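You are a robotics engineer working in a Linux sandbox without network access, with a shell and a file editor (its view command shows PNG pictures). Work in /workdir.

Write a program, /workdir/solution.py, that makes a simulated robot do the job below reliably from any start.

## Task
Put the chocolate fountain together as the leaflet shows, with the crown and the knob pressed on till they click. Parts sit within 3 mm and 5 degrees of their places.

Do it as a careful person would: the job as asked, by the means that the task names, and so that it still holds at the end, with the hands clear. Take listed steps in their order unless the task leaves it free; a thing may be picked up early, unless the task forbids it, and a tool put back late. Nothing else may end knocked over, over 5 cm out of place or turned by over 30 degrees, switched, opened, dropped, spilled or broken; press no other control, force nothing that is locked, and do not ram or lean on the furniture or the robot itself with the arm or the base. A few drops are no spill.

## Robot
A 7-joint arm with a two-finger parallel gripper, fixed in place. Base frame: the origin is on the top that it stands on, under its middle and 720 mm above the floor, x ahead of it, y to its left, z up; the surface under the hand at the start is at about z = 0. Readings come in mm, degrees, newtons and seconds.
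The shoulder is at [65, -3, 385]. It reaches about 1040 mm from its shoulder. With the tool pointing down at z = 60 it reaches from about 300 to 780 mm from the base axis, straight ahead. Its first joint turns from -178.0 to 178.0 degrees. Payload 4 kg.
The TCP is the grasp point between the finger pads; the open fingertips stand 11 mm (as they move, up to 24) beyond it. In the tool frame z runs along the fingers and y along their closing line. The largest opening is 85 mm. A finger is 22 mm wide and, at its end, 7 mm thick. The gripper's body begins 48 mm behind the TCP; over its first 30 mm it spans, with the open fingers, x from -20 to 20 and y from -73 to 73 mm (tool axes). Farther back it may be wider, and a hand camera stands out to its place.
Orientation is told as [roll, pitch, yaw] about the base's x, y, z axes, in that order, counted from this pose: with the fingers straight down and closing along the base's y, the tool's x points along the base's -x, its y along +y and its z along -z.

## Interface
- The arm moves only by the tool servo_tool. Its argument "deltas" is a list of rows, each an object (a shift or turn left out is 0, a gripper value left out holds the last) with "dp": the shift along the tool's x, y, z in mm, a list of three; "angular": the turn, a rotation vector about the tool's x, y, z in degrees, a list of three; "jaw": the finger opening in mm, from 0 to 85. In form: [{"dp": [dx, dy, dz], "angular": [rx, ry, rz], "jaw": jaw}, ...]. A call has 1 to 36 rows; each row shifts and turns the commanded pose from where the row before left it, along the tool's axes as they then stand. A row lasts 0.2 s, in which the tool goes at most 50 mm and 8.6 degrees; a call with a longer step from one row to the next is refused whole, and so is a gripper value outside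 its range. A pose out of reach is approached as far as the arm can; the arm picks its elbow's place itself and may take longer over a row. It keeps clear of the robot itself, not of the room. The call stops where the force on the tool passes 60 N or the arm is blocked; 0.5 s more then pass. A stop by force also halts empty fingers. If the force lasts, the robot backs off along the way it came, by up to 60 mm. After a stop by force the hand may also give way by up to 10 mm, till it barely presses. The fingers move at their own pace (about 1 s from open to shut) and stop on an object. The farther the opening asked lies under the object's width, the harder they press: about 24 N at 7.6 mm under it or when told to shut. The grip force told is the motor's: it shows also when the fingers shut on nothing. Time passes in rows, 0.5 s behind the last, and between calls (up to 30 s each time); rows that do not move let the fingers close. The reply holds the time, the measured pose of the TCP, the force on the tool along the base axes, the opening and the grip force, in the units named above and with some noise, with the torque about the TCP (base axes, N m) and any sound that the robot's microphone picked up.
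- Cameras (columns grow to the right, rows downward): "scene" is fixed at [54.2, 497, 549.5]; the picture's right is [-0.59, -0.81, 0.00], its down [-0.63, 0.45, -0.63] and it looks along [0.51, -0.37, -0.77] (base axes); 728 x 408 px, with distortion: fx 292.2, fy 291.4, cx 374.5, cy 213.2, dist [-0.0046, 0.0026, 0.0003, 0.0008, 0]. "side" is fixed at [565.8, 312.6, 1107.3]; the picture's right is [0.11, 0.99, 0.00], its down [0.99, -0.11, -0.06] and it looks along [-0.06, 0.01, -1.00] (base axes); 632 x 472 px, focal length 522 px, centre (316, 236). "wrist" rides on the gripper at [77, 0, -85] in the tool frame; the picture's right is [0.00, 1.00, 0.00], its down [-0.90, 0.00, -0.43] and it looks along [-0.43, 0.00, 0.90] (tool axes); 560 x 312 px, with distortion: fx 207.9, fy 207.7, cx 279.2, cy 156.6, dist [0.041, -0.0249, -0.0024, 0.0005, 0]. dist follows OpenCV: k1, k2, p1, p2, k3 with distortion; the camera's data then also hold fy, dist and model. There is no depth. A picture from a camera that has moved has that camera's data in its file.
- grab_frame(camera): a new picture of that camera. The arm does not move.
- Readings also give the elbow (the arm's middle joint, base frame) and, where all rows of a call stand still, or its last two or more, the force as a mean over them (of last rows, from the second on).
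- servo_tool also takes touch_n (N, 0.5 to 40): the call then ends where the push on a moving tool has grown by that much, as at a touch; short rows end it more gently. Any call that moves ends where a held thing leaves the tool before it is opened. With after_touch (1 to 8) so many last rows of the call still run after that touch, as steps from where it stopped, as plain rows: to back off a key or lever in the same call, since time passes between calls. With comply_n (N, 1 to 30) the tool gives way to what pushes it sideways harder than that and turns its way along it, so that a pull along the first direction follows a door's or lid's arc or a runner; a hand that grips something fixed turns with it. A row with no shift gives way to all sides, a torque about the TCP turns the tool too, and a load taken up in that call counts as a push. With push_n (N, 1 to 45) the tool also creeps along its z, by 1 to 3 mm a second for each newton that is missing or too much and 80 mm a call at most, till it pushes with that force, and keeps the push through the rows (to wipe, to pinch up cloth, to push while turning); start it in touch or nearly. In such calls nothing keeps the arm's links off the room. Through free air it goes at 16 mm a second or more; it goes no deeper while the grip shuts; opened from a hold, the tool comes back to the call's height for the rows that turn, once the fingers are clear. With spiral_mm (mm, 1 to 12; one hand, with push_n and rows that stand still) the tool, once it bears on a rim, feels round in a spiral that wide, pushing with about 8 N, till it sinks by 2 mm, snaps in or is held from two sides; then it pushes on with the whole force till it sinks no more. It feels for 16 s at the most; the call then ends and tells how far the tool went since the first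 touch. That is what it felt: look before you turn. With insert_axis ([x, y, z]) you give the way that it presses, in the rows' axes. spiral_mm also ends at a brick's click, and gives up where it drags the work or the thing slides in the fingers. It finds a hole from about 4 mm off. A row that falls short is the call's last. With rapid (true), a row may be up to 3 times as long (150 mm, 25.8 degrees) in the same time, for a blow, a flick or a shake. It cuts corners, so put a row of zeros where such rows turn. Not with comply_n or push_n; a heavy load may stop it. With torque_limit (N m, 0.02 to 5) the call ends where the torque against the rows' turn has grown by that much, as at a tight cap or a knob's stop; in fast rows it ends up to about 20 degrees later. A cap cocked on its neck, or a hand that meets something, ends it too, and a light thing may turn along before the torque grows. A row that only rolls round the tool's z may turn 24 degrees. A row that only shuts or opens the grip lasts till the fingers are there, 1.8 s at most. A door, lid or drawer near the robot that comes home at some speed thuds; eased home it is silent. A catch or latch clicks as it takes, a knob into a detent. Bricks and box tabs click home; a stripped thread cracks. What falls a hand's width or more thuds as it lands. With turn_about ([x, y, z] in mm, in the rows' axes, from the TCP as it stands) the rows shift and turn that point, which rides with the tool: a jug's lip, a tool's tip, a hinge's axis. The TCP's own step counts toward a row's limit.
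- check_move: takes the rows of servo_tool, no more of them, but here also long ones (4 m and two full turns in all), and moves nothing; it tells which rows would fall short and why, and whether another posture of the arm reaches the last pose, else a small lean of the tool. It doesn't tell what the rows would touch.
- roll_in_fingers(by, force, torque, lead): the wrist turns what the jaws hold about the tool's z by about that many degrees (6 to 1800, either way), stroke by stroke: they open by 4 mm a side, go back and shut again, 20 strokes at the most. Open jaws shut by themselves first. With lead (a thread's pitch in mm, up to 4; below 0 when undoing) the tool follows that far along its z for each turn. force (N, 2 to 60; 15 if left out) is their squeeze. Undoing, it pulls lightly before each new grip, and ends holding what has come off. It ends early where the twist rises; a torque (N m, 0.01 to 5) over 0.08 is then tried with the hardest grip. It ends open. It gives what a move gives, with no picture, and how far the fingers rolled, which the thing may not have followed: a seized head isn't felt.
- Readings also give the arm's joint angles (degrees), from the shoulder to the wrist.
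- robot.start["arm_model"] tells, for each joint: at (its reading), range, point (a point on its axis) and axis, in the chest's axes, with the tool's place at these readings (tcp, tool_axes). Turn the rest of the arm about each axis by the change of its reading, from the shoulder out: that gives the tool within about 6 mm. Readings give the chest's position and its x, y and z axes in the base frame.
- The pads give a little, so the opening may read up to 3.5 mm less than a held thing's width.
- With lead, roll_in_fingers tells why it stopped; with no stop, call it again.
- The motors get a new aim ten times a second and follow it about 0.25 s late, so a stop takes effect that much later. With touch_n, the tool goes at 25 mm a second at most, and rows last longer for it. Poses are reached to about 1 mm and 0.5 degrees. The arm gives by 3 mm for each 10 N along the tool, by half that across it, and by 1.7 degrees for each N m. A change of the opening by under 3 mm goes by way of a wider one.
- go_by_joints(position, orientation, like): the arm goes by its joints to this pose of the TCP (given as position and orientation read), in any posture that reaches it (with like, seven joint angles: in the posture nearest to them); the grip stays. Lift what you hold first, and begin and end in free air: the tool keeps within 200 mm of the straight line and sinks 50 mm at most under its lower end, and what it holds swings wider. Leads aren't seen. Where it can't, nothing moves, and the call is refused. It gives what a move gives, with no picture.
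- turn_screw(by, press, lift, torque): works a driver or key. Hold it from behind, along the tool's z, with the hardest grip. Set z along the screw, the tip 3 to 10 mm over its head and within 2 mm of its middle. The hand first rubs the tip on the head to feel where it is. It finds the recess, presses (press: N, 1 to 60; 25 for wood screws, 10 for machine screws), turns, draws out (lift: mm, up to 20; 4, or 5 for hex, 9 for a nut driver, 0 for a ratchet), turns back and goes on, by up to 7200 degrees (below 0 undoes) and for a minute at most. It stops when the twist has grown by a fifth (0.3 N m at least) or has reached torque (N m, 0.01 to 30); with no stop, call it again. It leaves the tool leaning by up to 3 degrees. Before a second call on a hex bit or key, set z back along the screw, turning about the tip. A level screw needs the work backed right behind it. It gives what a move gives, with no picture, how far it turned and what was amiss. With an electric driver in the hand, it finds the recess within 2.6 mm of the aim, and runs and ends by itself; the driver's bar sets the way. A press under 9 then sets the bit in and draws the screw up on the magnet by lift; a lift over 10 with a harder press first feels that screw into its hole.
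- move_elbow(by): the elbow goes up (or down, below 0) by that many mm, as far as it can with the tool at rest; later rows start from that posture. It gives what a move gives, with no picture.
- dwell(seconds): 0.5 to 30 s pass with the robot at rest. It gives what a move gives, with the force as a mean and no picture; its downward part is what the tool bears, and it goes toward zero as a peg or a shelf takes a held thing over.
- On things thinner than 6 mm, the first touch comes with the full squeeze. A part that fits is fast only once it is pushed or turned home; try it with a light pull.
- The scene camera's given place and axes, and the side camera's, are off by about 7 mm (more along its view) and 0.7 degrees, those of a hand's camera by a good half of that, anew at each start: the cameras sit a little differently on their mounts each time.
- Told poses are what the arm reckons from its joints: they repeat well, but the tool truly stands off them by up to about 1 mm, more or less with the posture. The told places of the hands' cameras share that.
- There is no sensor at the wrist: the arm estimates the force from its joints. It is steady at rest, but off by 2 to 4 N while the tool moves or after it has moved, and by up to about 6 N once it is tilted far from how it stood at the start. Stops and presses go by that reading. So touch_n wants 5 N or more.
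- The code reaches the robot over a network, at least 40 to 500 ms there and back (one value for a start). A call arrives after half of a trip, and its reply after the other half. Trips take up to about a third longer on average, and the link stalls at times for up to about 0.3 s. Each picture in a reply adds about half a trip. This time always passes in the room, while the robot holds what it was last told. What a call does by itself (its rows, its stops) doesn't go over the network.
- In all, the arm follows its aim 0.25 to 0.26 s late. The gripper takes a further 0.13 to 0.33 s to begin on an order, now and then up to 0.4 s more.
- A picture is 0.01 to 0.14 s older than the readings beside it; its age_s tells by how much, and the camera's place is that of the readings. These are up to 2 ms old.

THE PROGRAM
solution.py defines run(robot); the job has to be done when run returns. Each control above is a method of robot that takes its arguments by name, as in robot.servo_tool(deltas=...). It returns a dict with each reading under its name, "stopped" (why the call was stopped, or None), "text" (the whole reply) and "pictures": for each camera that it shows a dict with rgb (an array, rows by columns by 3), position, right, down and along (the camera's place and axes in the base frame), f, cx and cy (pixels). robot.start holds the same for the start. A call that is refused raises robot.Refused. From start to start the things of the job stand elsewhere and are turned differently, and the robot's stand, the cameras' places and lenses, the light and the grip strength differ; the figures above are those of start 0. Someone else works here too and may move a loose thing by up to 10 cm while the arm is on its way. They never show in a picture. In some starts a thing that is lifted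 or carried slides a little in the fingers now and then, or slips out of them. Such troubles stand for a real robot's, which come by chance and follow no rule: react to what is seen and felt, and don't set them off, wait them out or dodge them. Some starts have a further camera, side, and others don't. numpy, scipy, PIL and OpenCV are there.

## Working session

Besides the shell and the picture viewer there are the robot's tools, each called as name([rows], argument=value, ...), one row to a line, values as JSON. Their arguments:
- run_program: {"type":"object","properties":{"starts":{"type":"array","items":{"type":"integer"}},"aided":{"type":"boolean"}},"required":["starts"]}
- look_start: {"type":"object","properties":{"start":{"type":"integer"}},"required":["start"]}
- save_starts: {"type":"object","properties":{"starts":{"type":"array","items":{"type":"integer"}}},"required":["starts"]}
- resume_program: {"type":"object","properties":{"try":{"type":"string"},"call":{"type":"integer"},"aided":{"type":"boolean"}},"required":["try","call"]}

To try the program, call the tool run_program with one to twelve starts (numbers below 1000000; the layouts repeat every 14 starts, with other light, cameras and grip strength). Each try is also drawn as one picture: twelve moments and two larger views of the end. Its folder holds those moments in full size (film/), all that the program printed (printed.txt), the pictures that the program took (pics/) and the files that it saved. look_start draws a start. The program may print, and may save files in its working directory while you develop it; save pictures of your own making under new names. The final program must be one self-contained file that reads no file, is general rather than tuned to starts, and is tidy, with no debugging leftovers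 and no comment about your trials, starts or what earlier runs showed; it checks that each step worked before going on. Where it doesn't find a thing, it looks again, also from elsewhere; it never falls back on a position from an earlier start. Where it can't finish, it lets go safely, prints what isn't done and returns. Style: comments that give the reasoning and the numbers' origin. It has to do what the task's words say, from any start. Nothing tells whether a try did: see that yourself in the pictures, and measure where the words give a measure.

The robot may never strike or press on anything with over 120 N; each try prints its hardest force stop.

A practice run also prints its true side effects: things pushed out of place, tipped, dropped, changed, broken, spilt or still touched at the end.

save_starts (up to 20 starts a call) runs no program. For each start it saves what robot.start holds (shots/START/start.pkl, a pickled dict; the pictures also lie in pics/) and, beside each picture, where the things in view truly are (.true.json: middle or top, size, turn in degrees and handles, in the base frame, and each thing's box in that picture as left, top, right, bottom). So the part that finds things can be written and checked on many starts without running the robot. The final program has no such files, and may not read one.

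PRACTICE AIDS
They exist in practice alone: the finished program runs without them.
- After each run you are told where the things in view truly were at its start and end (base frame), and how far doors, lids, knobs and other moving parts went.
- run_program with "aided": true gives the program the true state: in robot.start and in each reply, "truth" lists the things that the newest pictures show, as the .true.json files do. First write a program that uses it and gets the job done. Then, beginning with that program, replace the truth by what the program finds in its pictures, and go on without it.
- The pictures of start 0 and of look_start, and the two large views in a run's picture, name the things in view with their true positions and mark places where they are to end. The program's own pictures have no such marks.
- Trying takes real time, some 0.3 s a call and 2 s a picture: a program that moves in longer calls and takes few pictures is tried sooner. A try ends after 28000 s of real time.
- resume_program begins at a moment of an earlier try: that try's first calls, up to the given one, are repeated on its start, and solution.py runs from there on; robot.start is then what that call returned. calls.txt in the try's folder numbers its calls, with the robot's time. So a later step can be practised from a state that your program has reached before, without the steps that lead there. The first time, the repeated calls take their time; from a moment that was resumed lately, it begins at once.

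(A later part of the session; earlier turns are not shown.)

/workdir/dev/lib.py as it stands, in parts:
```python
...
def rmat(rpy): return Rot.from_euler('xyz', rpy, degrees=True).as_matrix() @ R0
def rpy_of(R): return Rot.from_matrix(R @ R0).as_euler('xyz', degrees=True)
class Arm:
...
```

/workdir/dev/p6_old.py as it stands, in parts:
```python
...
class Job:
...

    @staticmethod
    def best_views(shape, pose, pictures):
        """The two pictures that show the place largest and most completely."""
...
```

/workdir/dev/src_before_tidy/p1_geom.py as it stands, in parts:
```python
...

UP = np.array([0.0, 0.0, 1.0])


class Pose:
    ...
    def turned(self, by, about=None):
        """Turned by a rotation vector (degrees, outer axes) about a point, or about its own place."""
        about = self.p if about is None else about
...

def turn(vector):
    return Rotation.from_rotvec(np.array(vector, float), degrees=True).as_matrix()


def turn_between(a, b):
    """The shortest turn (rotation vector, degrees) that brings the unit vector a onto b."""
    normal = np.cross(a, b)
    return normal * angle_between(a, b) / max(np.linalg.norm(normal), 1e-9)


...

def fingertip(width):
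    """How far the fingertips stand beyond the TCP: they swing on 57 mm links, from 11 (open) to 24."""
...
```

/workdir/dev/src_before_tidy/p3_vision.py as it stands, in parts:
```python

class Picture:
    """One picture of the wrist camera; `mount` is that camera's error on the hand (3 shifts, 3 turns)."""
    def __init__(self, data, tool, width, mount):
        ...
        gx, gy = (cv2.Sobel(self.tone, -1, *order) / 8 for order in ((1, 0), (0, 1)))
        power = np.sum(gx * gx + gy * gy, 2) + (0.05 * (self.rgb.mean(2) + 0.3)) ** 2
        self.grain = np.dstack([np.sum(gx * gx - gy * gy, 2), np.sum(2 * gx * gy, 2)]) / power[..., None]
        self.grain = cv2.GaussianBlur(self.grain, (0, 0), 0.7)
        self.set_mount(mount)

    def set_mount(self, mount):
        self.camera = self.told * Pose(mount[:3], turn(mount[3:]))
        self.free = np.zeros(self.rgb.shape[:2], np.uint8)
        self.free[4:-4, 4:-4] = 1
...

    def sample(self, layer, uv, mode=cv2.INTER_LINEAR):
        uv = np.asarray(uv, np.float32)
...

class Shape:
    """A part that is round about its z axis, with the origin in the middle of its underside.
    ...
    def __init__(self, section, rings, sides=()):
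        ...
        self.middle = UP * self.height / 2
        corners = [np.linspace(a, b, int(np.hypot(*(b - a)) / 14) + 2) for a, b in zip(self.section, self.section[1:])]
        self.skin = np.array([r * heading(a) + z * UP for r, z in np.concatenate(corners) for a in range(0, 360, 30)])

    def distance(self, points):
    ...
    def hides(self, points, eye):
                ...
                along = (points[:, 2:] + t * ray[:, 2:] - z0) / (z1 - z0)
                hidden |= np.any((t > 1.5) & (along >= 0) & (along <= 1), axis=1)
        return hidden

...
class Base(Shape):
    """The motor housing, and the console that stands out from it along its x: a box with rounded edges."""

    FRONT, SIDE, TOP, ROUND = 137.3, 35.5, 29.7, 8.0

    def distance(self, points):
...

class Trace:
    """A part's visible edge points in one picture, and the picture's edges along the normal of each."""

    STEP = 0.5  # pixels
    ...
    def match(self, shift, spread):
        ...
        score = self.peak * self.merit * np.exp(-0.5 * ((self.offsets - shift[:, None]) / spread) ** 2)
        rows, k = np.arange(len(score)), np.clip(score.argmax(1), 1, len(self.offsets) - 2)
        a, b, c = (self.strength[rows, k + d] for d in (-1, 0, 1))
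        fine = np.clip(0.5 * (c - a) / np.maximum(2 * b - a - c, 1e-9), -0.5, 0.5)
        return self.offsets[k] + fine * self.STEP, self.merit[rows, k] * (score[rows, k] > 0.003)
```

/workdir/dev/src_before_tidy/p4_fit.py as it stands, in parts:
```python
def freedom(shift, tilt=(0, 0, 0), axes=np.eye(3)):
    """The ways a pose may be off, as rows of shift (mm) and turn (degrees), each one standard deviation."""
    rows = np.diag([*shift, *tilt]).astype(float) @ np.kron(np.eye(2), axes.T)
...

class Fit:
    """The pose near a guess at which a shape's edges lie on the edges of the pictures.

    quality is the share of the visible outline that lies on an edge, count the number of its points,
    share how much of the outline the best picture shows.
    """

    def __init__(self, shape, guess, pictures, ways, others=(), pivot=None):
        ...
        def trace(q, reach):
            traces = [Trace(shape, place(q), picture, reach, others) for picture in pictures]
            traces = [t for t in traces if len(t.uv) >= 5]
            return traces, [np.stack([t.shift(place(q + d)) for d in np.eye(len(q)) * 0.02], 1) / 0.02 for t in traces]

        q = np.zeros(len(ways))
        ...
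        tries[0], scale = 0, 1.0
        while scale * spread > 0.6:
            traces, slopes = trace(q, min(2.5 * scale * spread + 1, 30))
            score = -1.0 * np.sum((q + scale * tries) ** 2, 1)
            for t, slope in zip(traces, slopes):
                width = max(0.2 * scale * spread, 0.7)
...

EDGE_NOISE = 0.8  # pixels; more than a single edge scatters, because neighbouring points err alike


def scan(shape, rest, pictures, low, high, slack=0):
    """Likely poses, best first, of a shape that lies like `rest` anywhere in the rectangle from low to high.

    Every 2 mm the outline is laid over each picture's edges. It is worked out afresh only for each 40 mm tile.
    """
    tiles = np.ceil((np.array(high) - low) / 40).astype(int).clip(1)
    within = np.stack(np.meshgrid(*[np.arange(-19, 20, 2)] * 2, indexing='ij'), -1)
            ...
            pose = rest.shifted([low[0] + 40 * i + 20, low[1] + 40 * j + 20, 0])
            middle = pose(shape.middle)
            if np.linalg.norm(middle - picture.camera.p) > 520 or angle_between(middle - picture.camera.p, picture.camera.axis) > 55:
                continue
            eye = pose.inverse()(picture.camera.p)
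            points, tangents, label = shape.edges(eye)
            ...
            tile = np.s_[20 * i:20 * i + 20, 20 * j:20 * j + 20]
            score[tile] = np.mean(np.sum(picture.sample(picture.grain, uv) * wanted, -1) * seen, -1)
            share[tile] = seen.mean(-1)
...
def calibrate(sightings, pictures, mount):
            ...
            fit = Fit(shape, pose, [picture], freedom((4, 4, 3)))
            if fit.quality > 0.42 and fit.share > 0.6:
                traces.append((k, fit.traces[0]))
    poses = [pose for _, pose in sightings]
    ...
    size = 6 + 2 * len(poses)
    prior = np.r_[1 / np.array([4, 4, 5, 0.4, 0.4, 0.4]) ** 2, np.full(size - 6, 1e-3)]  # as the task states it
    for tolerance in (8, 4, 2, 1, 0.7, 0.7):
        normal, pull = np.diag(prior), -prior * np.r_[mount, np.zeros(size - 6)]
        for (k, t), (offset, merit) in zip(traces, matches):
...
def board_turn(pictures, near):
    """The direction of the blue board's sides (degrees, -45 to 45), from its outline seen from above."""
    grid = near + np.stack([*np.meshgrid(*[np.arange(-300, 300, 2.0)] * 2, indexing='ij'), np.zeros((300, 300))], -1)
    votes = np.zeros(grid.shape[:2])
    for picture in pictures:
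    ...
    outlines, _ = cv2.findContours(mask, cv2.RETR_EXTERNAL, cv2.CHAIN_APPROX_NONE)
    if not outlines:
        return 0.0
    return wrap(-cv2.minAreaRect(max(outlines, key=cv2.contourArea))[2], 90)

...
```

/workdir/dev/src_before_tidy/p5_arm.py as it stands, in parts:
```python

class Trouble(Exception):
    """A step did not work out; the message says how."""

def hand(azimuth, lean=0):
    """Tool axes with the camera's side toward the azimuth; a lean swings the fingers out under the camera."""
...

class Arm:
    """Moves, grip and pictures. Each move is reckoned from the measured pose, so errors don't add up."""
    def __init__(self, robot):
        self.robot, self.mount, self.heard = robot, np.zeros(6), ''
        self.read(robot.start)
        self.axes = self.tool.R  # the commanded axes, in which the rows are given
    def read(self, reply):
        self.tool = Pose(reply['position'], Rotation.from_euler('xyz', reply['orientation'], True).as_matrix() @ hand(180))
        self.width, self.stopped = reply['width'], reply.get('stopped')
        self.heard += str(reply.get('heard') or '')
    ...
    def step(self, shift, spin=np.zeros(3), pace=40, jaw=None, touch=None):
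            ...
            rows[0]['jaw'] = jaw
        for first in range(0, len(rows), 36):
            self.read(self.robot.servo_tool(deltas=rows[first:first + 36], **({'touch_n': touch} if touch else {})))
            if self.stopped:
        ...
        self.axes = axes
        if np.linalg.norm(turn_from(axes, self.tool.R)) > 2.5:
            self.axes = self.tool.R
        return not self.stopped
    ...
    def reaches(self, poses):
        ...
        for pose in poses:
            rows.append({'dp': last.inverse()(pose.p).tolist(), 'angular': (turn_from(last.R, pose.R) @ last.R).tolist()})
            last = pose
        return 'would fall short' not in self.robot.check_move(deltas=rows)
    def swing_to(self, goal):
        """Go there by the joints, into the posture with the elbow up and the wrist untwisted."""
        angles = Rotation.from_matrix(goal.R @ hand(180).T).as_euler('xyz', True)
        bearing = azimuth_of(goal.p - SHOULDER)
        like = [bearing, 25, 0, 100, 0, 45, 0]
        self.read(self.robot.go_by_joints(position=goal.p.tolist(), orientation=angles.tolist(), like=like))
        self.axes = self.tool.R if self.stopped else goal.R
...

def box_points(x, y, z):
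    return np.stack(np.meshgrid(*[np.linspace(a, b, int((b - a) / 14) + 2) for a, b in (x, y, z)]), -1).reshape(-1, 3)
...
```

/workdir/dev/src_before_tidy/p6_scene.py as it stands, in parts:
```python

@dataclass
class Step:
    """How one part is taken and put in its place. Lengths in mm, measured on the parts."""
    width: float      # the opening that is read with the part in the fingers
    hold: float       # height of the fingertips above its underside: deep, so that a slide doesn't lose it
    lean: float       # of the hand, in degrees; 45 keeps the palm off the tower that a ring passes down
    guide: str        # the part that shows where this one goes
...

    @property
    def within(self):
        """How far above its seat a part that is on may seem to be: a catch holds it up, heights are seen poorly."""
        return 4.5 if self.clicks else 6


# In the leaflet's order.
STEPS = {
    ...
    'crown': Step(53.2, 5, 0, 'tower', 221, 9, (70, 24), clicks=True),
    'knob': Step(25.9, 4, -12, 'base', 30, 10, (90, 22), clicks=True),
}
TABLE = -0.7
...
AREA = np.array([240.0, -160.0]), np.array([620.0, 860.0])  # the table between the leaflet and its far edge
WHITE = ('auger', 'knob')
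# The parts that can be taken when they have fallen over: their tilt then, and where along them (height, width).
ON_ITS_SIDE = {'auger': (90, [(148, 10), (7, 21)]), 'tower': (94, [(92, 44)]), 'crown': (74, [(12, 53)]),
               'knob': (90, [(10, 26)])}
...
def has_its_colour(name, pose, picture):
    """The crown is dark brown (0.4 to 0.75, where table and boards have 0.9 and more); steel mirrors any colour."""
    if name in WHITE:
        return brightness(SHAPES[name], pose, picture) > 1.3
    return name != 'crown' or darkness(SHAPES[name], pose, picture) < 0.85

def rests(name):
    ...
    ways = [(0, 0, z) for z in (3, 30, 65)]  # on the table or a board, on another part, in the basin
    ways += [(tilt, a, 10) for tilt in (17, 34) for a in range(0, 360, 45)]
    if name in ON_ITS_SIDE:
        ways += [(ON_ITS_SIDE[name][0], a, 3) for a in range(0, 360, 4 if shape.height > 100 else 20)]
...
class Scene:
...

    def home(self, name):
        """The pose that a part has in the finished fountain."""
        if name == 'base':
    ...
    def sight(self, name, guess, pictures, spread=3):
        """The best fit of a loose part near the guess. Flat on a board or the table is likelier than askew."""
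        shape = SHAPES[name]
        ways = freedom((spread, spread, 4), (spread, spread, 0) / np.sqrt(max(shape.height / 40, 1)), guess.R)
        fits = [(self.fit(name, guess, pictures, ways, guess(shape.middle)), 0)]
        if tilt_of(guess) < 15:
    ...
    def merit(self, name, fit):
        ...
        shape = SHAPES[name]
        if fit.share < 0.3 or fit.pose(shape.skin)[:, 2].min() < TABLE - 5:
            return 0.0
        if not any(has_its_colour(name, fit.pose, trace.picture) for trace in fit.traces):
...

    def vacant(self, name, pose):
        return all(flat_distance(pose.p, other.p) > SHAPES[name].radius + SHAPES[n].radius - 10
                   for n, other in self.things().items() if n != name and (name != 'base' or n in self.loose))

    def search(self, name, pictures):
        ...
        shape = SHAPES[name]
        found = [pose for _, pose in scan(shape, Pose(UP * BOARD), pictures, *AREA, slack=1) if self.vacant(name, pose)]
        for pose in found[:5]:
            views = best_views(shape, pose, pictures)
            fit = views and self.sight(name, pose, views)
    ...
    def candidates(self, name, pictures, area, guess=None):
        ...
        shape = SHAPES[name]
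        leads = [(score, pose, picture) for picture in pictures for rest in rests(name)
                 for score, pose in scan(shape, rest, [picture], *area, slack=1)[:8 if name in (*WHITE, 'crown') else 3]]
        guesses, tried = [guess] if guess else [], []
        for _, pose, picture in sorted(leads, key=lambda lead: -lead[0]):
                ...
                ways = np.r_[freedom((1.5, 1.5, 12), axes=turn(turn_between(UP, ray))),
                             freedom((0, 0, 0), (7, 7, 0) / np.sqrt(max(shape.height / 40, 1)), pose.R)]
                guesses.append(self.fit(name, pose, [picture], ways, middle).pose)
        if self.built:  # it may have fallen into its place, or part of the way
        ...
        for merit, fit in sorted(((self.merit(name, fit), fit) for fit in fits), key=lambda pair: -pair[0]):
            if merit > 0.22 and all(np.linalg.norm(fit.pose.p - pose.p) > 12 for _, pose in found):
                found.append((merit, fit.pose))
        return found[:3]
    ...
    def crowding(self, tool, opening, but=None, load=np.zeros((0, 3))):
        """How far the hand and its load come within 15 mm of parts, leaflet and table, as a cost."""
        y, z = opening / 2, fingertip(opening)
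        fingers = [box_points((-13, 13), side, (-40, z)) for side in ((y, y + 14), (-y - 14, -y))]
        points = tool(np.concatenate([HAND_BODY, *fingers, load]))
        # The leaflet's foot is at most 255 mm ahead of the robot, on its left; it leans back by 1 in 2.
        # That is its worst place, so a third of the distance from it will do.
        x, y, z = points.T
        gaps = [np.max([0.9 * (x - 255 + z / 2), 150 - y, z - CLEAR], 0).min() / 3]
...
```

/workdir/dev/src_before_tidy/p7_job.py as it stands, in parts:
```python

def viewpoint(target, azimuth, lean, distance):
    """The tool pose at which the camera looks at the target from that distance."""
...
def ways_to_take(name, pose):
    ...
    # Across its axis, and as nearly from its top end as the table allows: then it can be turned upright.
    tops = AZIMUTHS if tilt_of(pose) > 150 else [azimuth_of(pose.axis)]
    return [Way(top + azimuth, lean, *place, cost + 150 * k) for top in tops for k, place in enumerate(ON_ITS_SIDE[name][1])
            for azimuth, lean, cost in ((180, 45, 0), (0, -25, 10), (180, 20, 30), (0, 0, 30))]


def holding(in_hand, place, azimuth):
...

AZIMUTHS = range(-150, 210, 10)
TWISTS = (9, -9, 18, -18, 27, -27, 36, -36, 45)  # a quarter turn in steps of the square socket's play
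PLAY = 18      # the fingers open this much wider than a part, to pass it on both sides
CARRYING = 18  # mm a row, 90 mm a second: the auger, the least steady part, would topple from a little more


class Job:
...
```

View /workdir/v/a.png

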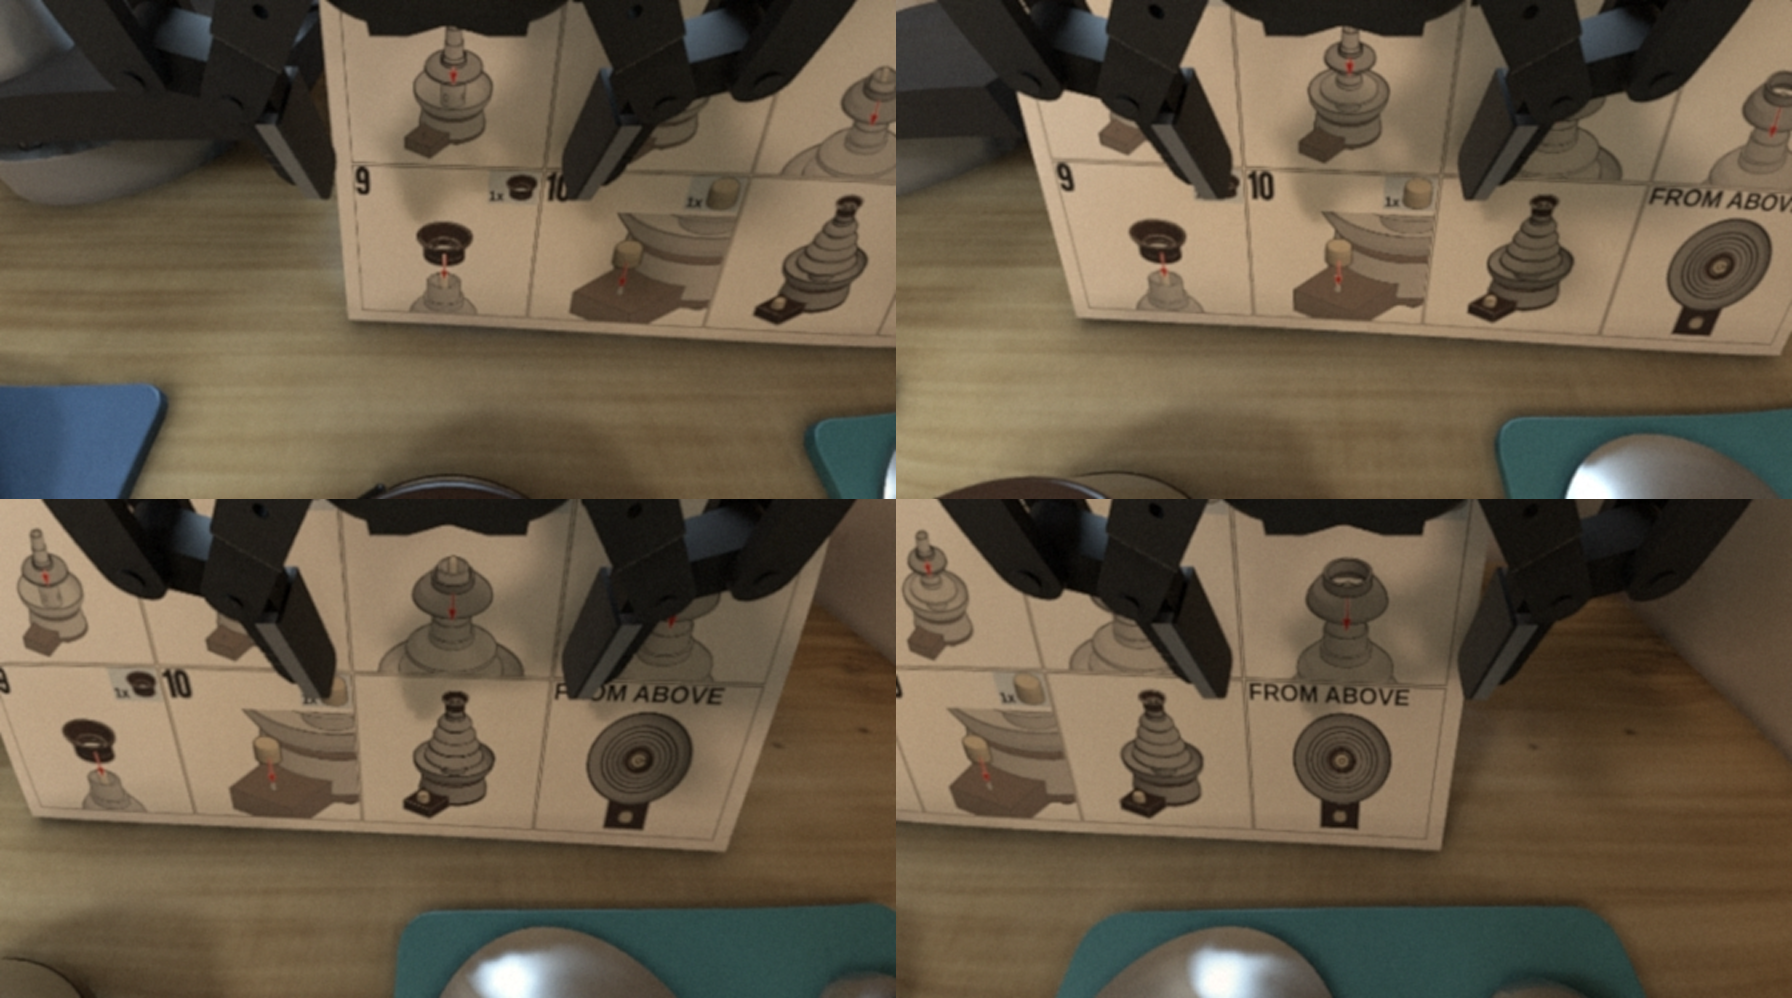

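```bash
cd /workdir && cat > src/p0_head.py <<'E'
"""Put the chocolate fountain together in the leaflet's order: basin, auger, tower, four tiers, crown, knob.

Only the wrist camera is used, since the fits have about a millimetre of play and the fixed cameras are 7 mm off.
All parts are round, so each is found by laying its outline over the edges in the pictures.

1. Survey the table from above, and learn from the parts how the camera sits on the hand.
2. For each part: look again just before taking it, carry it to the fountain, measure it in the fingers against
   the part that it goes on, and lower it till the force rises.
3. Check it: by the height at which it came to rest, by a picture after letting go, and for crown and knob by
   the click. After a mishap, find the fountain and the part anew and try again.

Lengths are in mm, angles in degrees, forces in N; places are in the base frame unless said otherwise.
"""
E
cat > /tmp/e1.py <<'P'
exec(open('/workdir/dev/sub.py').read())
g='/workdir/src/p1_geom.py'
sub(g,
('''UP = np.array([0.0, 0.0, 1.0])
''','''# ---------------------------------------------------------------------- geometry

UP = np.array([0.0, 0.0, 1.0])
'''),
('''def turn(vector):
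    return Rotation.from_rotvec(np.array(vector, float), degrees=True).as_matrix()

''','''def turn(vector):
    return Rotation.from_rotvec(np.array(vector, float), degrees=True).as_matrix()


def turn_from(a, b):
    """The turn (rotation vector) that brings the axes a onto b."""
    return Rotation.from_matrix(b @ a.T).as_rotvec(degrees=True)

'''),
('"""The shortest turn (rotation vector, degrees) that','"""The shortest turn (rotation vector) that'),
('"""Turned by a rotation vector (degrees, outer axes) about','"""Turned by a rotation vector (outer axes) about'),
)
s=open(g).read(); s=s[:s.index('def fingertip(width):')].rstrip()+'\n'; open(g,'w').write(s)

open('/workdir/src/p2_hand.py','w').write('''

# ---------------------------------------------------------------------- the hand's build

def hand(azimuth, lean=0):
    """Tool axes with the camera's side toward the azimuth; a lean swings the fingers out under the camera."""
    return turn(UP * azimuth) @ turn([0, -lean, 0]) @ np.diag([1.0, -1.0, -1.0])


def fingertip(width):
    """How far the fingertips stand beyond the TCP: they swing on 57 mm links, from 11 (open) to 24."""
    return 24 - 57 + np.sqrt(57 ** 2 - (width / 2 - 6) ** 2)


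def finger_blocks(width):
    """Corners (tool frame) of blocks that enclose the fingers and the palm, as they show in the wrist camera."""
    y, z = width / 2, fingertip(width)
    outlines = [(11, [(y, z), (y + 7.5, z), (y + 14, z - 38), (y, z - 38)]),
                (19.5, [(y + 1, z - 42), (y + 10, z - 37), (y + 20, z - 48), (22, -80), (6, -74)]),
                (13, [(y + 2, z - 38), (y + 14, z - 38), (y + 32, z - 48), (70, -85), (20, -85)]),
                (30, [(0, -63), (30, -63), (30, -90), (0, -90)])]
    return [np.array([(a * half, side * y, z) for y, z in outline for a in (-1, 1)])
            for half, outline in outlines for side in (-1, 1)]


def box_points(x, y, z):
    """A box filled with points at most 14 mm apart, which is less than the room that is kept round them."""
    steps = [np.linspace(a, b, int((b - a) / 14) + 2) for a, b in (x, y, z)]
    return np.stack(np.meshgrid(*steps), -1).reshape(-1, 3)


# From the robot's description and its arm model.
SHOULDER = np.array([62.0, 0.0, 385.0])
WRIST = 310.0  # from the TCP back to the wrist joint
CAMERA = Pose([77, 0, -85], np.array([[0, 1, 0], [-0.903, 0, -0.43], [-0.43, 0, 0.903]]).T)
# What lies behind the fingers (tool frame), measured in pictures of the hand.
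HAND_BODY = np.concatenate([box_points((-20, 20), (-73, 73), (-95, -35)),      # knuckles
                            box_points((-45, 45), (-45, 45), (-330, -78)),     # body and wrist
                            box_points((38, 98), (-30, 30), (-125, -84)),      # camera
                            box_points((38, 85), (-50, 50), (-180, -125)),     # the box behind the camera
                            box_points((-62, -38), (-30, 30), (-135, -85))])   # the box opposite
''')

a='/workdir/src/p5_arm.py'
s=open(a).read()
s=s[:s.index('def box_points')].rstrip()+'\n'
i=s.index('def hand(azimuth'); j=s.index('class Arm:'); s=s[:i]+s[j:]
s=s.replace('class Trouble(Exception):','# ---------------------------------------------------------------------- the arm\n\nclass Trouble(Exception):')
open(a,'w').write(s)
sub(a,
('''        self.robot, self.mount, self.heard = robot, np.zeros(6), ''
''','''        self.robot = robot
        self.mount = np.zeros(6)  # the camera's error on the hand: 3 shifts, 3 turns
        self.heard = ''           # the sounds since this was last cleared
'''),
('''        self.tool = Pose(reply['position'], Rotation.from_euler('xyz', reply['orientation'], True).as_matrix() @ hand(180))
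''','''        turned = Rotation.from_euler('xyz', reply['orientation'], degrees=True).as_matrix()
        self.tool = Pose(reply['position'], turned @ hand(180))
'''),
('''        for first in range(0, len(rows), 36):
''','''        for first in range(0, len(rows), 36):  # the most that a call takes
'''),
('''        if np.linalg.norm(turn_from(axes, self.tool.R)) > 2.5:
''','''        if np.linalg.norm(turn_from(axes, self.tool.R)) > 2.5:  # more than the arm gives: the turn was cut short
'''),
('''            rows.append({'dp': last.inverse()(pose.p).tolist(), 'angular': (turn_from(last.R, pose.R) @ last.R).tolist()})
''','''            spin = turn_from(last.R, pose.R) @ last.R
            rows.append({'dp': last.inverse()(pose.p).tolist(), 'angular': spin.tolist()})
'''),
(".as_euler('xyz', True)", ".as_euler('xyz', degrees=True)"),
('''        bearing = azimuth_of(goal.p - SHOULDER)
        like = [bearing, 25, 0, 100, 0, 45, 0]
''','''        like = [azimuth_of(goal.p - SHOULDER), 25, 0, 100, 0, 45, 0]
'''),
)

v='/workdir/src/p3_vision.py'
s=open(v).read()
# order: shapes and their table first, then pictures
i=s.index('class Shape:'); j=s.index('class Trace:')
picture, shapes, trace = s[:i], s[i:j], s[j:]
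table='''TABLE = -0.7  # the table's top, as the arm reckons heights
BOARD = 8.0   # the top of the drying boards


def tier(rim, collar):
    """A dome of that outer radius under a collar of that outer radius, with a wall of 3.45 mm."""
    bore = collar - 3.45
    return Shape([(bore, 0), (rim, 0), (rim - 1.5, 3), (0.4 * collar + 0.6 * rim, 11), (collar, 16), (collar, 25),
                  (bore, 25), (bore, 16)],
                 [(rim, -0.3), (rim - 0.9, 3.4), (collar, 25), (bore, 25)])


# The parts of the kit: overall sizes as they are, details measured in close pictures.
SHAPES = {
    'base': Base([(74, 0), (74, 6), (71, 8), (67, 53), (66, 59), (7.7, 59), (7.7, 70), (4, 71), (4, 85), (0, 85)],
                 [(66.05, 59), (67.1, 53.6)]),
    'basin': Shape([(8, 0), (62, 0), (76, 12), (86.5, 35.8), (83.2, 35.8), (74, 14), (60, 4), (13, 4), (13, 11),
                    (8, 11), (8, 0)],
                   [(86.5, 35.8), (83.1, 35.9), (7.8, 11.4)]),
    'auger': Auger([(0, 0), (8.5, 0), (8.5, 16), (11, 18), (11, 128), (5, 130), (5, 165.5), (0, 165.5)],
                   [(4.3, 165.6), (8.8, 0)],
                   [((5.1, 136), (5.1, 165)), ((12, 20), (12, 126)), ((9, 0), (9, 14))]),
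    'tower': Shape([(13.5, 0), (27, 0), (27, 49), (24.5, 51), (24.5, 77), (22, 79), (22, 105), (19.5, 107),
                    (19.5, 133), (17, 135), (16.55, 164.8), (13.45, 164.8), (13.5, 0)],
                   [(16.55, 164.8), (13.45, 164.8), (19.3, 133.5), (21.85, 105.5), (24.4, 77.5), (27.1, 48.8),
                    (27, -0.3)],
                   [((16.9, 135), (16.9, 165)), ((19.4, 107), (19.4, 133)), ((21.9, 79), (21.9, 105)),
                    ((24.4, 51), (24.4, 77)), ((26.9, 0), (26.9, 49))]),
    'largest tier': tier(62, 27.9),
    'large tier': tier(53, 25.4),
    'small tier': tier(44, 22.9),
    'smallest tier': tier(35, 20.4),
    'crown': Shape([(17.5, 0), (20, 0), (20, 12), (26.8, 23.8), (24.3, 24), (15.8, 13), (13.5, 13), (13.5, 8),
                    (17.5, 8), (17.5, 0)],
                   [(26.8, 23.7), (24.25, 24.1), (15.8, 13.1), (13.45, 13), (20.25, 0)],
                   [((20.1, 0), (20.1, 12))]),
    'knob': Shape([(0, 0), (12.8, 0), (12.8, 12), (11.3, 19.3), (0, 19.3)],
                  [(11.3, 19.3), (12.7, 0)],
                  [((12.8, 0), (12.8, 12))]),
}
'''
open('/workdir/src/p2z_shapes.py','w').write("\n\n# ---------------------------------------------------------------------- the parts' shapes\n\n"+shapes+table)
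picture=picture.replace('class Picture:','# ---------------------------------------------------------------------- finding shapes in pictures\n\nclass Picture:')
open(v,'w').write(picture+trace)
import os; os.remove('/workdir/src/p3z_shapes.py')
sub('/workdir/src/p2z_shapes.py',
('''        corners = [np.linspace(a, b, int(np.hypot(*(b - a)) / 14) + 2) for a, b in zip(self.section, self.section[1:])]
        self.skin = np.array([r * heading(a) + z * UP for r, z in np.concatenate(corners) for a in range(0, 360, 30)])
''','''        cut = [np.linspace(a, b, int(np.hypot(*(b - a)) / 14) + 2) for a, b in zip(self.section, self.section[1:])]
        self.skin = np.array([r * heading(a) + z * UP for r, z in np.concatenate(cut) for a in range(0, 360, 30)])
'''),
('''                hidden |= np.any((t > 1.5) & (along >= 0) & (along <= 1), axis=1)
''','''                hidden |= np.any((t > 1.5) & (along >= 0) & (along <= 1), axis=1)  # not by the face it lies on
'''),
('''    """The motor housing, and the console that stands out from it along its x: a box with rounded edges."""

    FRONT, SIDE, TOP, ROUND = 137.3, 35.5, 29.7, 8.0
''','''    """The motor housing, and the console that stands out from it along its x. The console's edges are labelled -1."""

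    FRONT, SIDE, TOP, ROUND = 137.3, 35.5, 29.7, 8.0  # the console's faces, and the radius of its edges
'''),
)
sub(v,
('''    def set_mount(self, mount):
        self.camera''','''    def set_mount(self, mount):
        """Correct the camera's place, and mark the pixels that are free of the fingers."""
        self.camera'''),
('''        power = np.sum(gx * gx + gy * gy, 2) + (0.05 * (self.rgb.mean(2) + 0.3)) ** 2
        self.grain = np.dstack([np.sum(gx * gx - gy * gy, 2), np.sum(2 * gx * gy, 2)]) / power[..., None]
        self.grain = cv2.GaussianBlur(self.grain, (0, 0), 0.7)
''','''        power = np.sum(gx * gx + gy * gy, 2) + (0.05 * (self.rgb.mean(2) + 0.3)) ** 2  # 5 % a pixel is mere grain
        ridges = np.dstack([np.sum(gx * gx - gy * gy, 2), np.sum(2 * gx * gy, 2)]) / power[..., None]
        self.ridges = cv2.GaussianBlur(ridges, (0, 0), 0.7)
'''),
('''    def sample(self, layer, uv, mode=cv2.INTER_LINEAR):''','''    @staticmethod
    def sample(layer, uv, mode=cv2.INTER_LINEAR):'''),
('''    """A part's visible edge points in one picture, and the picture's edges along the normal of each."""
''','''    """A part's visible edge points in one picture, and the picture's edges within `reach` pixels of each."""
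'''),
('''        rows, k = np.arange(len(score)), np.clip(score.argmax(1), 1, len(self.offsets) - 2)
        a, b, c''','''        rows, k = np.arange(len(score)), np.clip(score.argmax(1), 1, len(self.offsets) - 2)
        # A parabola through the peak and its neighbours places the edge between the samples.
        a, b, c'''),
)
f='/workdir/src/p4_fit.py'
sub(f,
('picture.grain','picture.ridges'),
('''EDGE_NOISE = 0.8  # pixels; more than a single edge scatters, because neighbouring points err alike


''',''),
('''class Fit:
''','''EDGE_NOISE = 0.8  # pixels; more than a single edge scatters, because neighbouring points err alike


class Fit:
'''),
('rows of shift (mm) and turn (degrees), each','rows of shift and turn, each'),
('''    quality is the share of the visible outline that lies on an edge, count the number of its points,
    share how much of the outline the best picture shows.
''','''    ways: how far off the guess may be (see freedom). others: shapes and poses of what may hide the part.
    Of the result, quality is the share of the visible outline that lies on an edge, count the number of its
    points, and share how much of the outline the best picture shows.
'''),
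('''            traces = [Trace(shape, place(q), picture, reach, others) for picture in pictures]
            traces = [t for t in traces if len(t.uv) >= 5]
            return traces, [np.stack([t.shift(place(q + d)) for d in np.eye(len(q)) * 0.02], 1) / 0.02 for t in traces]
''','''            """The traces at these parameters, and how many pixels each parameter moves each of their points."""
            traces = [Trace(shape, place(q), picture, reach, others) for picture in pictures]
            traces = [t for t in traces if len(t.uv) >= 5]
            nudged = [place(q + d) for d in np.eye(len(q)) * 0.02]
            return traces, [np.stack([t.shift(pose) for pose in nudged], 1) / 0.02 for t in traces]
'''),
('''        while scale * spread > 0.6:
''','''        while scale * spread > 0.6:  # pixels
'''),
('''            score = -1.0 * np.sum((q + scale * tries) ** 2, 1)
''','''            score = -np.sum((q + scale * tries) ** 2, 1)
'''),
('''    Every 2 mm the outline is laid over each picture's edges. It is worked out afresh only for each 40 mm tile.
''','''    Every 2 mm the outline is laid over each picture's edges. It is worked out afresh only for each 40 mm tile.
    slack: by how many such steps the pictures may disagree.
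'''),
('''            middle = pose(shape.middle)
            if np.linalg.norm(middle - picture.camera.p) > 520 or angle_between(middle - picture.camera.p, picture.camera.axis) > 55:
                continue
''','''            ray = pose(shape.middle) - picture.camera.p
            if np.linalg.norm(ray) > 520 or angle_between(ray, picture.camera.axis) > 55:  # too small, or out of view
                continue
'''),
('''    prior = np.r_[1 / np.array([4, 4, 5, 0.4, 0.4, 0.4]) ** 2, np.full(size - 6, 1e-3)]  # as the task states it
    for tolerance in (8, 4, 2, 1, 0.7, 0.7):
''','''    # The robot's description has the camera off by some 4 mm (more along its view) and 0.4 degrees.
    prior = np.r_[1 / np.array([4, 4, 5, 0.4, 0.4, 0.4]) ** 2, np.full(size - 6, 1e-3)]
    for tolerance in (8, 4, 2, 1, 0.7, 0.7):  # pixels
'''),
('''            if fit.quality > 0.42 and fit.share > 0.6:
''','''            if fit.quality > 0.42 and fit.share > 0.6:  # only clear views: a false one would bend the result
'''),
('''    """The direction of the blue board's sides (degrees, -45 to 45), from its outline seen from above."""
    grid = near + np.stack([*np.meshgrid(*[np.arange(-300, 300, 2.0)] * 2, indexing='ij'), np.zeros((300, 300))], -1)
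''','''    """The direction of the blue board's sides (-45 to 45), from its outline seen from above."""
    x, y = np.meshgrid(*[np.arange(-300, 300, 2.0)] * 2, indexing='ij')
    grid = near + np.stack([x, y, 0 * x], -1)
'''),
('''    if not outlines:
        return 0.0
''','''    if not outlines:
        return 0.0  # the auger's turn is then found by feel
'''),
)
P
python3 /tmp/e1.py && ls src && sed -n 1,12p src/p5_arm.py
```

```text
p0_head.py
p1_geom.py
p2_hand.py
p2z_shapes.py
p3_vision.py
p4_fit.py
p5_arm.py
p6_scene.py
p7_job.py


# ---------------------------------------------------------------------- the arm

class Trouble(Exception):
    """A step did not work out; the message says how."""


class Arm:
    """Moves, grip and pictures. Each move is reckoned from the measured pose, so errors don't add up."""

    def __init__(self, robot):
```

```bash
cd /workdir && cat > /tmp/e2.py <<'P'
exec(open('/workdir/dev/sub.py').read())
c='/workdir/src/p6_scene.py'
sub(c,
('''@dataclass
class Step:
    """How one part is taken and put in its place. Lengths in mm, measured on the parts."""
''','''# ---------------------------------------------------------------------- what stands where

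@dataclass
class Step:
    """How one part is taken and put in its place. The lengths are measured on the parts."""
'''),
('''    lean: float       # of the hand, in degrees; 45 keeps''','''    lean: float       # of the hand; 45 keeps'''),
('''        """How far above its seat a part that is on may seem to be: a catch holds it up, heights are seen poorly."""
''','''        """How far above its seat a part that is on may seem to be: well under the 9 mm or more of a miss."""
'''),
("    'knob': Step(25.9, 4, -12, 'base', 30, 10, (90, 22), clicks=True),\n",
 "    'knob': Step(25.9, 4, -12, 'base', 30, 10, (90, 22), clicks=True),  # the hand leans away from the basin\n"),
('''TABLE = -0.7
''',''),
('''WHITE = ('auger', 'knob')
# The parts that can be taken when they have fallen over: their tilt then, and where along them (height, width).
''','''WHITE = ('auger', 'knob')
# The parts that can lie on their side: their tilt then, and the places (height, width) to take them by.
'''),
('''    """The crown is dark brown (0.4 to 0.75, where table and boards have 0.9 and more); steel mirrors any colour."""
    if name in WHITE:
        return brightness(SHAPES[name], pose, picture) > 1.3
''','''    """White and dark brown parts stand out from the table and the boards; steel mirrors any colour."""
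    if name in WHITE:
        return brightness(SHAPES[name], pose, picture) > 1.3
    # The crown has up to 0.75 of the usual level, the table and the boards 0.9 and more.
'''),
('''    ways += [(tilt, a, 10) for tilt in (17, 34) for a in range(0, 360, 45)]
''','''    ways += [(tilt, a, 10) for tilt in (17, 34) for a in range(0, 360, 45)]  # leaning on something
'''),
('''        """The best fit of a loose part near the guess. Flat on a board or the table is likelier than askew."""
        shape = SHAPES[name]
        ways = freedom((spread, spread, 4), (spread, spread, 0) / np.sqrt(max(shape.height / 40, 1)), guess.R)
''','''        """The best fit of a loose part near the guess. Flat on a board or the table is likelier than askew."""
        shape = SHAPES[name]
        ways = freedom((spread, spread, 4), shape.tilts(spread), guess.R)
'''),
('''        if fit.share < 0.3 or fit.pose(shape.skin)[:, 2].min() < TABLE - 5:
''','''        if fit.share < 0.3 or fit.pose(shape.skin)[:, 2].min() < TABLE - 5:  # barely seen, or sunk in the table
'''),
('''    def vacant(self, name, pose):
''','''    def vacant(self, name, pose):
        """Whether the part has room there. What is fitted already doesn't count against the base."""
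'''),
('''        found = [pose for _, pose in scan(shape, Pose(UP * BOARD), pictures, *AREA, slack=1) if self.vacant(name, pose)]
        for pose in found[:5]:
''','''        found = scan(shape, Pose(UP * BOARD), pictures, *AREA, slack=1)
        for pose in [pose for _, pose in found if self.vacant(name, pose)][:5]:
'''),
('''        leads = [(score, pose, picture) for picture in pictures for rest in rests(name)
                 for score, pose in scan(shape, rest, [picture], *area, slack=1)[:8 if name in (*WHITE, 'crown') else 3]]
''','''        keep = 8 if name in (*WHITE, 'crown') else 3  # small outlines match much else, but their colour sorts that out
        leads = [(score, pose, picture) for picture in pictures for rest in rests(name)
                 for score, pose in scan(shape, rest, [picture], *area, slack=1)[:keep]]
'''),
('''                             freedom((0, 0, 0), (7, 7, 0) / np.sqrt(max(shape.height / 40, 1)), pose.R)]
''','''                             freedom((0, 0, 0), shape.tilts(7), pose.R)]
'''),
('''            if merit > 0.22 and all(np.linalg.norm(fit.pose.p - pose.p) > 12 for _, pose in found):
''','''            # Even a weak fit is worth a closer look, but each place only once.
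            if merit > 0.22 and all(np.linalg.norm(fit.pose.p - pose.p) > 12 for _, pose in found):
'''),
('''        y, z = opening / 2, fingertip(opening)
        fingers = [box_points((-13, 13), side, (-40, z)) for side in ((y, y + 14), (-y - 14, -y))]
''','''        half = opening / 2
        sides = (half, half + 14), (-half - 14, -half)
        fingers = [box_points((-13, 13), side, (-40, fingertip(opening))) for side in sides]
'''),
('''        # The leaflet's foot is at most 255 mm ahead of the robot, on its left; it leans back by 1 in 2.
        # That is its worst place, so a third of the distance from it will do.
''','''        # The leaflet stands on the robot's left, its foot at most 255 mm ahead, and leans back by 1 in 2.
        # It is a wide card that tips easily, so it is given three times the room.
'''),
)
sub('/workdir/src/p2z_shapes.py',
('''    def distance(self, points):
        """About how far''','''    def tilts(self, angle):
        """That much tilt about x and y as a doubt; less for tall parts, whose ends it would move far."""
        return np.array([angle, angle, 0]) / np.sqrt(max(self.height / 40, 1))

    def distance(self, points):
        """About how far'''))

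j='/workdir/src/p7_job.py'
sub(j,
('''def viewpoint(target''','''# ---------------------------------------------------------------------- poses of the hand

AZIMUTHS = range(-150, 210, 10)  # the turns of the hand about the vertical that are chosen from


def viewpoint(target'''),
('''    tops = AZIMUTHS if tilt_of(pose) > 150 else [azimuth_of(pose.axis)]
    return [Way(top + azimuth, lean, *place, cost + 150 * k) for top in tops for k, place in enumerate(ON_ITS_SIDE[name][1])
            for azimuth, lean, cost in ((180, 45, 0), (0, -25, 10), (180, 20, 30), (0, 0, 30))]
''','''    tops = AZIMUTHS if tilt_of(pose) > 150 else [azimuth_of(pose.axis)]
    _, places = ON_ITS_SIDE[name]
    return [Way(top + azimuth, lean, *place, cost + 150 * rank) for top in tops for rank, place in enumerate(places)
            for azimuth, lean, cost in ((180, 45, 0), (0, -25, 10), (180, 20, 30), (0, 0, 30))]
'''),
('''AZIMUTHS = range(-150, 210, 10)
TWISTS = (9, -9, 18, -18, 27, -27, 36, -36, 45)  # a quarter turn in steps of the square socket's play
PLAY = 18      # the fingers open this much wider than a part, to pass it on both sides
CARRYING = 18  # mm a row, 90 mm a second: the auger, the least steady part, would topple from a little more
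''','''# ---------------------------------------------------------------------- the job

TWISTS = (9, -9, 18, -18, 27, -27, 36, -36, 45)  # a quarter turn, in steps of the play of the auger's square socket
PLAY = 18      # the fingers open this much wider than a part, to pass it on both sides
CARRYING = 18  # mm a row, or 90 mm a second: slow enough that a tall part which slips out may land on its feet
TOUCH = 7      # the least rise that the force reading, which errs by 2 to 4 N in motion, tells for sure
BUMP = 10      # the same with more margin, for moves that should meet nothing
'''),
('''        if name and ('left the tool' in (arm.stopped or '') or arm.width < self.gripped - 5):
''','''        if name and ('left the tool' in (arm.stopped or '') or arm.width < self.gripped - 5):  # the pads give 3.5
'''),
('''        """The pose, lifted till the hand and its load are above that height: by default, above the fountain."""
''','''        """The pose, lifted till the hand and its load are above that height: by default, above the crown's top."""
'''),
('''        if abs(headings[1] - headings[0]) > 160:
''','''        if abs(headings[1] - headings[0]) > 160:  # in one piece, the turn might go the other way round
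'''),
('''        spots = [goal.shifted(far * heading(toward + a)) for far in (70, 110, 150, 200) for a in (0, -25, 25, -50, 50)]
''','''        spots = [goal.shifted(far * heading(toward + a)) for far in (70, 110, 150, 200) for a in (0, -25, 25, -50, 50)]
'''),
('''        self.follow(self.route(goal), 48, jaw)
''','''        self.follow(self.route(goal), 48, jaw)  # a row goes 50 mm at most
'''),
('''        if self.arm.tool.p[2] > pose.p[2] + 3:
            self.move(pose)
        return self.arm.look()
''','''        if self.arm.tool.p[2] > pose.p[2] + 3 and not self.feel(pose, touch=BUMP):  # a lost part may be in the way
            self.move(self.arm.tool.shifted(UP * 30))
        return self.arm.look()
'''),
('''        views = [((410, 650, 20), 60, 30, 360),''','''        # Target, azimuth, lean and distance: the left, the middle and the right of the table, the ends twice.
        views = [((410, 650, 20), 60, 30, 360),'''),
('''        views = [viewpoint(np.array(target, float), *rest) for target, *rest in views]
        pictures = []
        for pose in views:
            self.travel(pose, jaw=85)
''','''        pictures = []
        for view in views:
            self.travel(viewpoint(*view), jaw=85)
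'''),
('''        self.learn_mount([(SHAPES[name], pose) for name in rings
                          for _, pose in scan(SHAPES[name], Pose(UP * BOARD), pictures, *AREA, slack=4)[:1]], pictures)
''','''        self.learn_mount([(SHAPES[name], pose) for name in rings
                          for _, pose in scan(SHAPES[name], Pose(UP * BOARD), pictures, *AREA, slack=4)[:1]], pictures)
'''),
('''        pictures += [self.look_from(Pose(scene.loose['basin'].p + UP * 95, hand(azimuth))) for azimuth in (-75, 15, 105)]
''','''        pictures += [self.look_from(Pose(scene.loose['basin'].p + UP * 95, hand(a))) for a in (-75, 15, 105)]
'''),
('''        pose = viewpoint(place, bearing + twist, np.clip((far - 450) / 10, 10, 35), 380)
''','''        pose = viewpoint(place, bearing + twist, np.clip((far - 450) / 10, 10, 35), 380)  # a lean lengthens the reach
'''),
('''    def inspect_fountain(self):
        """Measure the fountain from close above: its axis by the widest part, its turn by the console."""
        scene = self.scene
        for _ in range(3):
            pictures = [self.look_from(Pose(scene.base([25, 0, 160]), hand(azimuth_of(scene.base.R[:, 0]))))]
''','''    def inspect_fountain(self, height=160):
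        """Measure the fountain from above: its axis by the widest part, its turn by the console."""
        scene = self.scene
        for _ in range(3):
            pictures = [self.look_from(Pose(scene.base([25, 0, height]), hand(scene.console)))]
'''),
('''        return way.azimuth + wrap(azimuth_of(self.scene.base.R[:, 0]) - self.board, 90) + np.array([0, -90, 90])
''','''        return way.azimuth + wrap(self.scene.console - self.board, 90) + np.array([0, -90, 90])
'''),
('''        cost = scene.crowding(pose, step.width + PLAY, name) + strain(pose) + strain(pose.shifted(UP * step.stations[0]))
''','''        cost = scene.crowding(pose, step.width + PLAY, name)
        cost += strain(pose) + strain(pose.shifted(UP * step.stations[0]))
'''),
('''abs(wrap(azimuth - azimuth_of(scene.base.R[:, 0])))''','''abs(wrap(azimuth - scene.console))'''),
('''                total += min(self.placing_cost(name, grip.inverse() * pose, a) for a in self.placing_azimuths(name, way))
''','''                in_hand = grip.inverse() * pose
                total += min(self.placing_cost(name, in_hand, a) for a in self.placing_azimuths(name, way))
'''),
('''            # The blocks round the hand are up to 10 mm too large, which is a crowding of 900.
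            if self.scene.crowding(grip, way.width + PLAY, name) < 900 and self.arm.reaches(self.route(grip) + [grip]):
''','''            # The blocks round the hand are up to 10 mm too large, which is a crowding of 900.
            if self.scene.crowding(grip, way.width + PLAY, name) < 900 and self.arm.reaches(self.route(grip) + [grip]):
'''),
('''        if self.feel(pose.shifted(UP * 45), pace=25, touch=10):
            self.feel(pose.shifted(-UP * 15), pace=5, touch=7)
''','''        if self.feel(pose.shifted(UP * 45), pace=25, touch=BUMP):
            self.feel(pose.shifted(-UP * 15), pace=5, touch=TOUCH)
'''),
('''touch=None if first else 8):''','''touch=None if first else TOUCH + 1):'''),
('''step.enters + 5, offset), pace=4, touch=7)''','''step.enters + 5, offset), pace=4, touch=TOUCH)'''),
('''free = self.feel(goal, touch=7)''','''free = self.feel(goal, touch=TOUCH)'''),
('''        # 7 N is just above the noise of the force reading. The arm gives 0.3 mm a newton, so aim 8 mm too deep.
''','''        # The arm gives 0.3 mm a newton and the part may sit a little high in the fingers, so aim 8 mm too deep.
'''),
('''self.feel(goal, pace=3, touch=7) and''','''self.feel(goal, pace=3, touch=TOUCH) and'''),
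('''            self.feel(goal, pace=2, touch=14)
''','''            self.feel(goal, pace=2, touch=14)  # about what the pads pass on before they slide
'''),
('''        azimuths = sorted(self.placing_azimuths(name, self.way), key=lambda a: self.placing_cost(name, scene.in_hand, a))
''','''        azimuths = sorted(self.placing_azimuths(name, self.way),
                          key=lambda a: self.placing_cost(name, scene.in_hand, a))
'''),
('''                self.feel(pose.shifted(-UP * force * 0.4), pace=3, touch=force)
''','''                self.feel(pose.shifted(-UP * force * 0.4), pace=3, touch=force)  # a little more than the arm gives
'''),
('''        self.move(pose.shifted(UP * 40), pace=15)
        return gap''','''        self.feel(pose.shifted(UP * 40), pace=15)
        return gap'''),
('''self.press(name, (7,))''','''self.press(name, (TOUCH,))'''),
)
between(j,'''    def fetch(self, name):''','''    def let_go(self):''','''    def approach(self, name, way, first):
        """Bring the open fingers round a part in three stages. False as soon as a look shows that something moved."""
        arm, scene = self.arm, self.scene

        def grip(back=0):
            return backed_off(way.grip(scene.loose[name]), back)

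        self.travel(grip(50), jaw=85)
        # Only the two tall parts could have been moved into the hand's way down.
        tall = [n for n in ('tower', 'auger') if n in scene.loose and (n == name or first)]
        pictures = [arm.look()] if tall else []
        if any((n == name or scene.in_plain_view(n, pictures[0])) and self.has_moved(n, pictures) for n in tall):
            return False
        self.move(grip(50), jaw=way.width + PLAY)
        pictures = [arm.look()]
        if self.has_moved(name, pictures):
            return False
        if not (self.feel(grip(12), pace=10, touch=BUMP) and self.feel(grip(), pace=5, touch=BUMP)):
            self.move(backed_off(arm.tool, 30))
            raise Trouble(f'the hand met something on its way to the {name}')
        if self.has_moved(name, pictures + [arm.look()]):
            return False
        if np.linalg.norm(grip().p - arm.tool.p) > 1.2:  # the arm reaches poses to about 1 mm
            self.feel(grip(), pace=3, touch=BUMP)
        return True

    def fetch(self, name):
        """Take a part and lift it. One that has fallen over is only stood up again, to be taken anew."""
        arm, scene = self.arm, self.scene
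        for count in range(4):
            self.unwind()
            way = self.choose_way(name)
            if self.approach(name, way, first=count == 0):
                break
        else:
            raise Trouble(f'the {name} is not where it seems to be')
        arm.grip(0)
        part = scene.loose[name]
        # The opening tells whether the fingers hold the intended place; for a fallen part any firm hold will do.
        if not (arm.width > 0.7 * way.width if has_fallen_over(part) else abs(arm.width - way.width) < 2.5):
            arm.grip(way.width + PLAY)
            raise Trouble(f'the {name} could not be gripped')
        in_hand = arm.tool.inverse() * scene.loose.pop(name)
        in_hand.p[1] = way.grip(part).inverse()(part.p)[1]  # the fingers have pushed it to their middle
        scene.held, scene.in_hand, self.way, self.gripped = name, in_hand, way, arm.width
        self.move(arm.tool.shifted(UP * 25), pace=8)
        if has_fallen_over(part):
            self.put_back()
            raise Trouble(f'the {name} had fallen over')

''')
s=open(j).read(); s=s[:s.index("    def attempt(self, name, again):")]
s+='''    def take_stock(self, name):
        """After a mishap, find out anew where the fountain and the part are."""
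        scene = self.scene
        if scene.held not in (None, 'auger'):  # the slim auger hides nothing, and is safer in the fingers
            self.put_back()
        if self.has_clicked(name):
            return
        if not scene.held:
            self.unwind()
        if scene.built:
            self.inspect_fountain(CLEAR + 15)  # from high up, since a part that slipped out may be standing on it
        elif flat_distance(scene.loose[name].p, scene.base.p) > 140:  # nearer than that, the basin covers the base
            self.inspect_fountain()
        if not scene.held:
            self.look_for(name, scene.loose[name].p)

    def attempt(self, name):
        """One try at fitting a part, from whatever state it is in."""
        scene = self.scene
        if not (scene.held or self.has_clicked(name) or self.is_on(name)):
            self.fetch(name)
        if scene.held:
            self.install()
            if not (self.has_clicked(name) or self.is_on(name)):
                raise Trouble(f'the {name} does not sit right')
        if STEPS[name].clicks and not self.has_clicked(name):
            self.press(name, (20, 35))  # a catch may take more force than a weak grip passes on
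            if not self.has_clicked(name):
                raise Trouble(f'the {name} does not click')

    def fit_part(self, name):
        self.arm.heard = ''
        for count in range(10):
            try:
                if count:
                    self.take_stock(name)
                self.attempt(name)
            except self.mishaps as mishap:
                print(f'Fitting the {name}: {mishap}.')
            else:
                del self.scene.loose[name]
                self.scene.built.append(name)
                return
        raise Trouble(f'the {name} could not be fitted')

    def withdraw(self):
        """Set down what is still held, on its board or else right below, and draw the hand up."""
        arm = self.arm
        try:
            if self.scene.held:
                self.put_back()
        except self.mishaps:
            if self.scene.held:
                arm.step(-UP * arm.tool.p[2], pace=5, touch=TOUCH)
                arm.grip(self.gripped + PLAY)
        arm.go(self.raised(arm.tool, CLEAR + 30), pace=25)

    def run(self):
        try:
            self.survey()
            self.inspect_fountain()
            for name in STEPS:
                self.fit_part(name)
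            print('The fountain is put together.')
        except self.mishaps as mishap:
            print(f'Giving up: {mishap}. Not fitted:', ', '.join(n for n in STEPS if n not in self.scene.built))
        self.withdraw()


def run(robot):
    Job(robot).run()
'''
open(j,'w').write(s)
sub(c,('''    def home(self, name):
''','''    @property
    def console(self):
        """The azimuth in which the console points."""
        return azimuth_of(self.base.R[:, 0])

    def home(self, name):
'''))
P
python3 /tmp/e2.py && bash dev/build.sh final && awk 'length>120{print FILENAME": "FNR": "length}' solution.py; python3 - <<'P'
import ast,re
s=open('/workdir/solution.py').read()
t=ast.parse(s)
names=[n.name for n in ast.walk(t) if isinstance(n,(ast.FunctionDef,ast.ClassDef))]+[x.id for n in t.body if isinstance(n,ast.Assign) for x in ast.walk(n.targets[0]) if isinstance(x,ast.Name)]
for n in set(names):
    if len(re.findall(r'\b'+n+r'\b',s))<2: print('unused',n)
exec(s)
P
```

```text
1479 dev/final.py
unused __call__
unused __mul__
```

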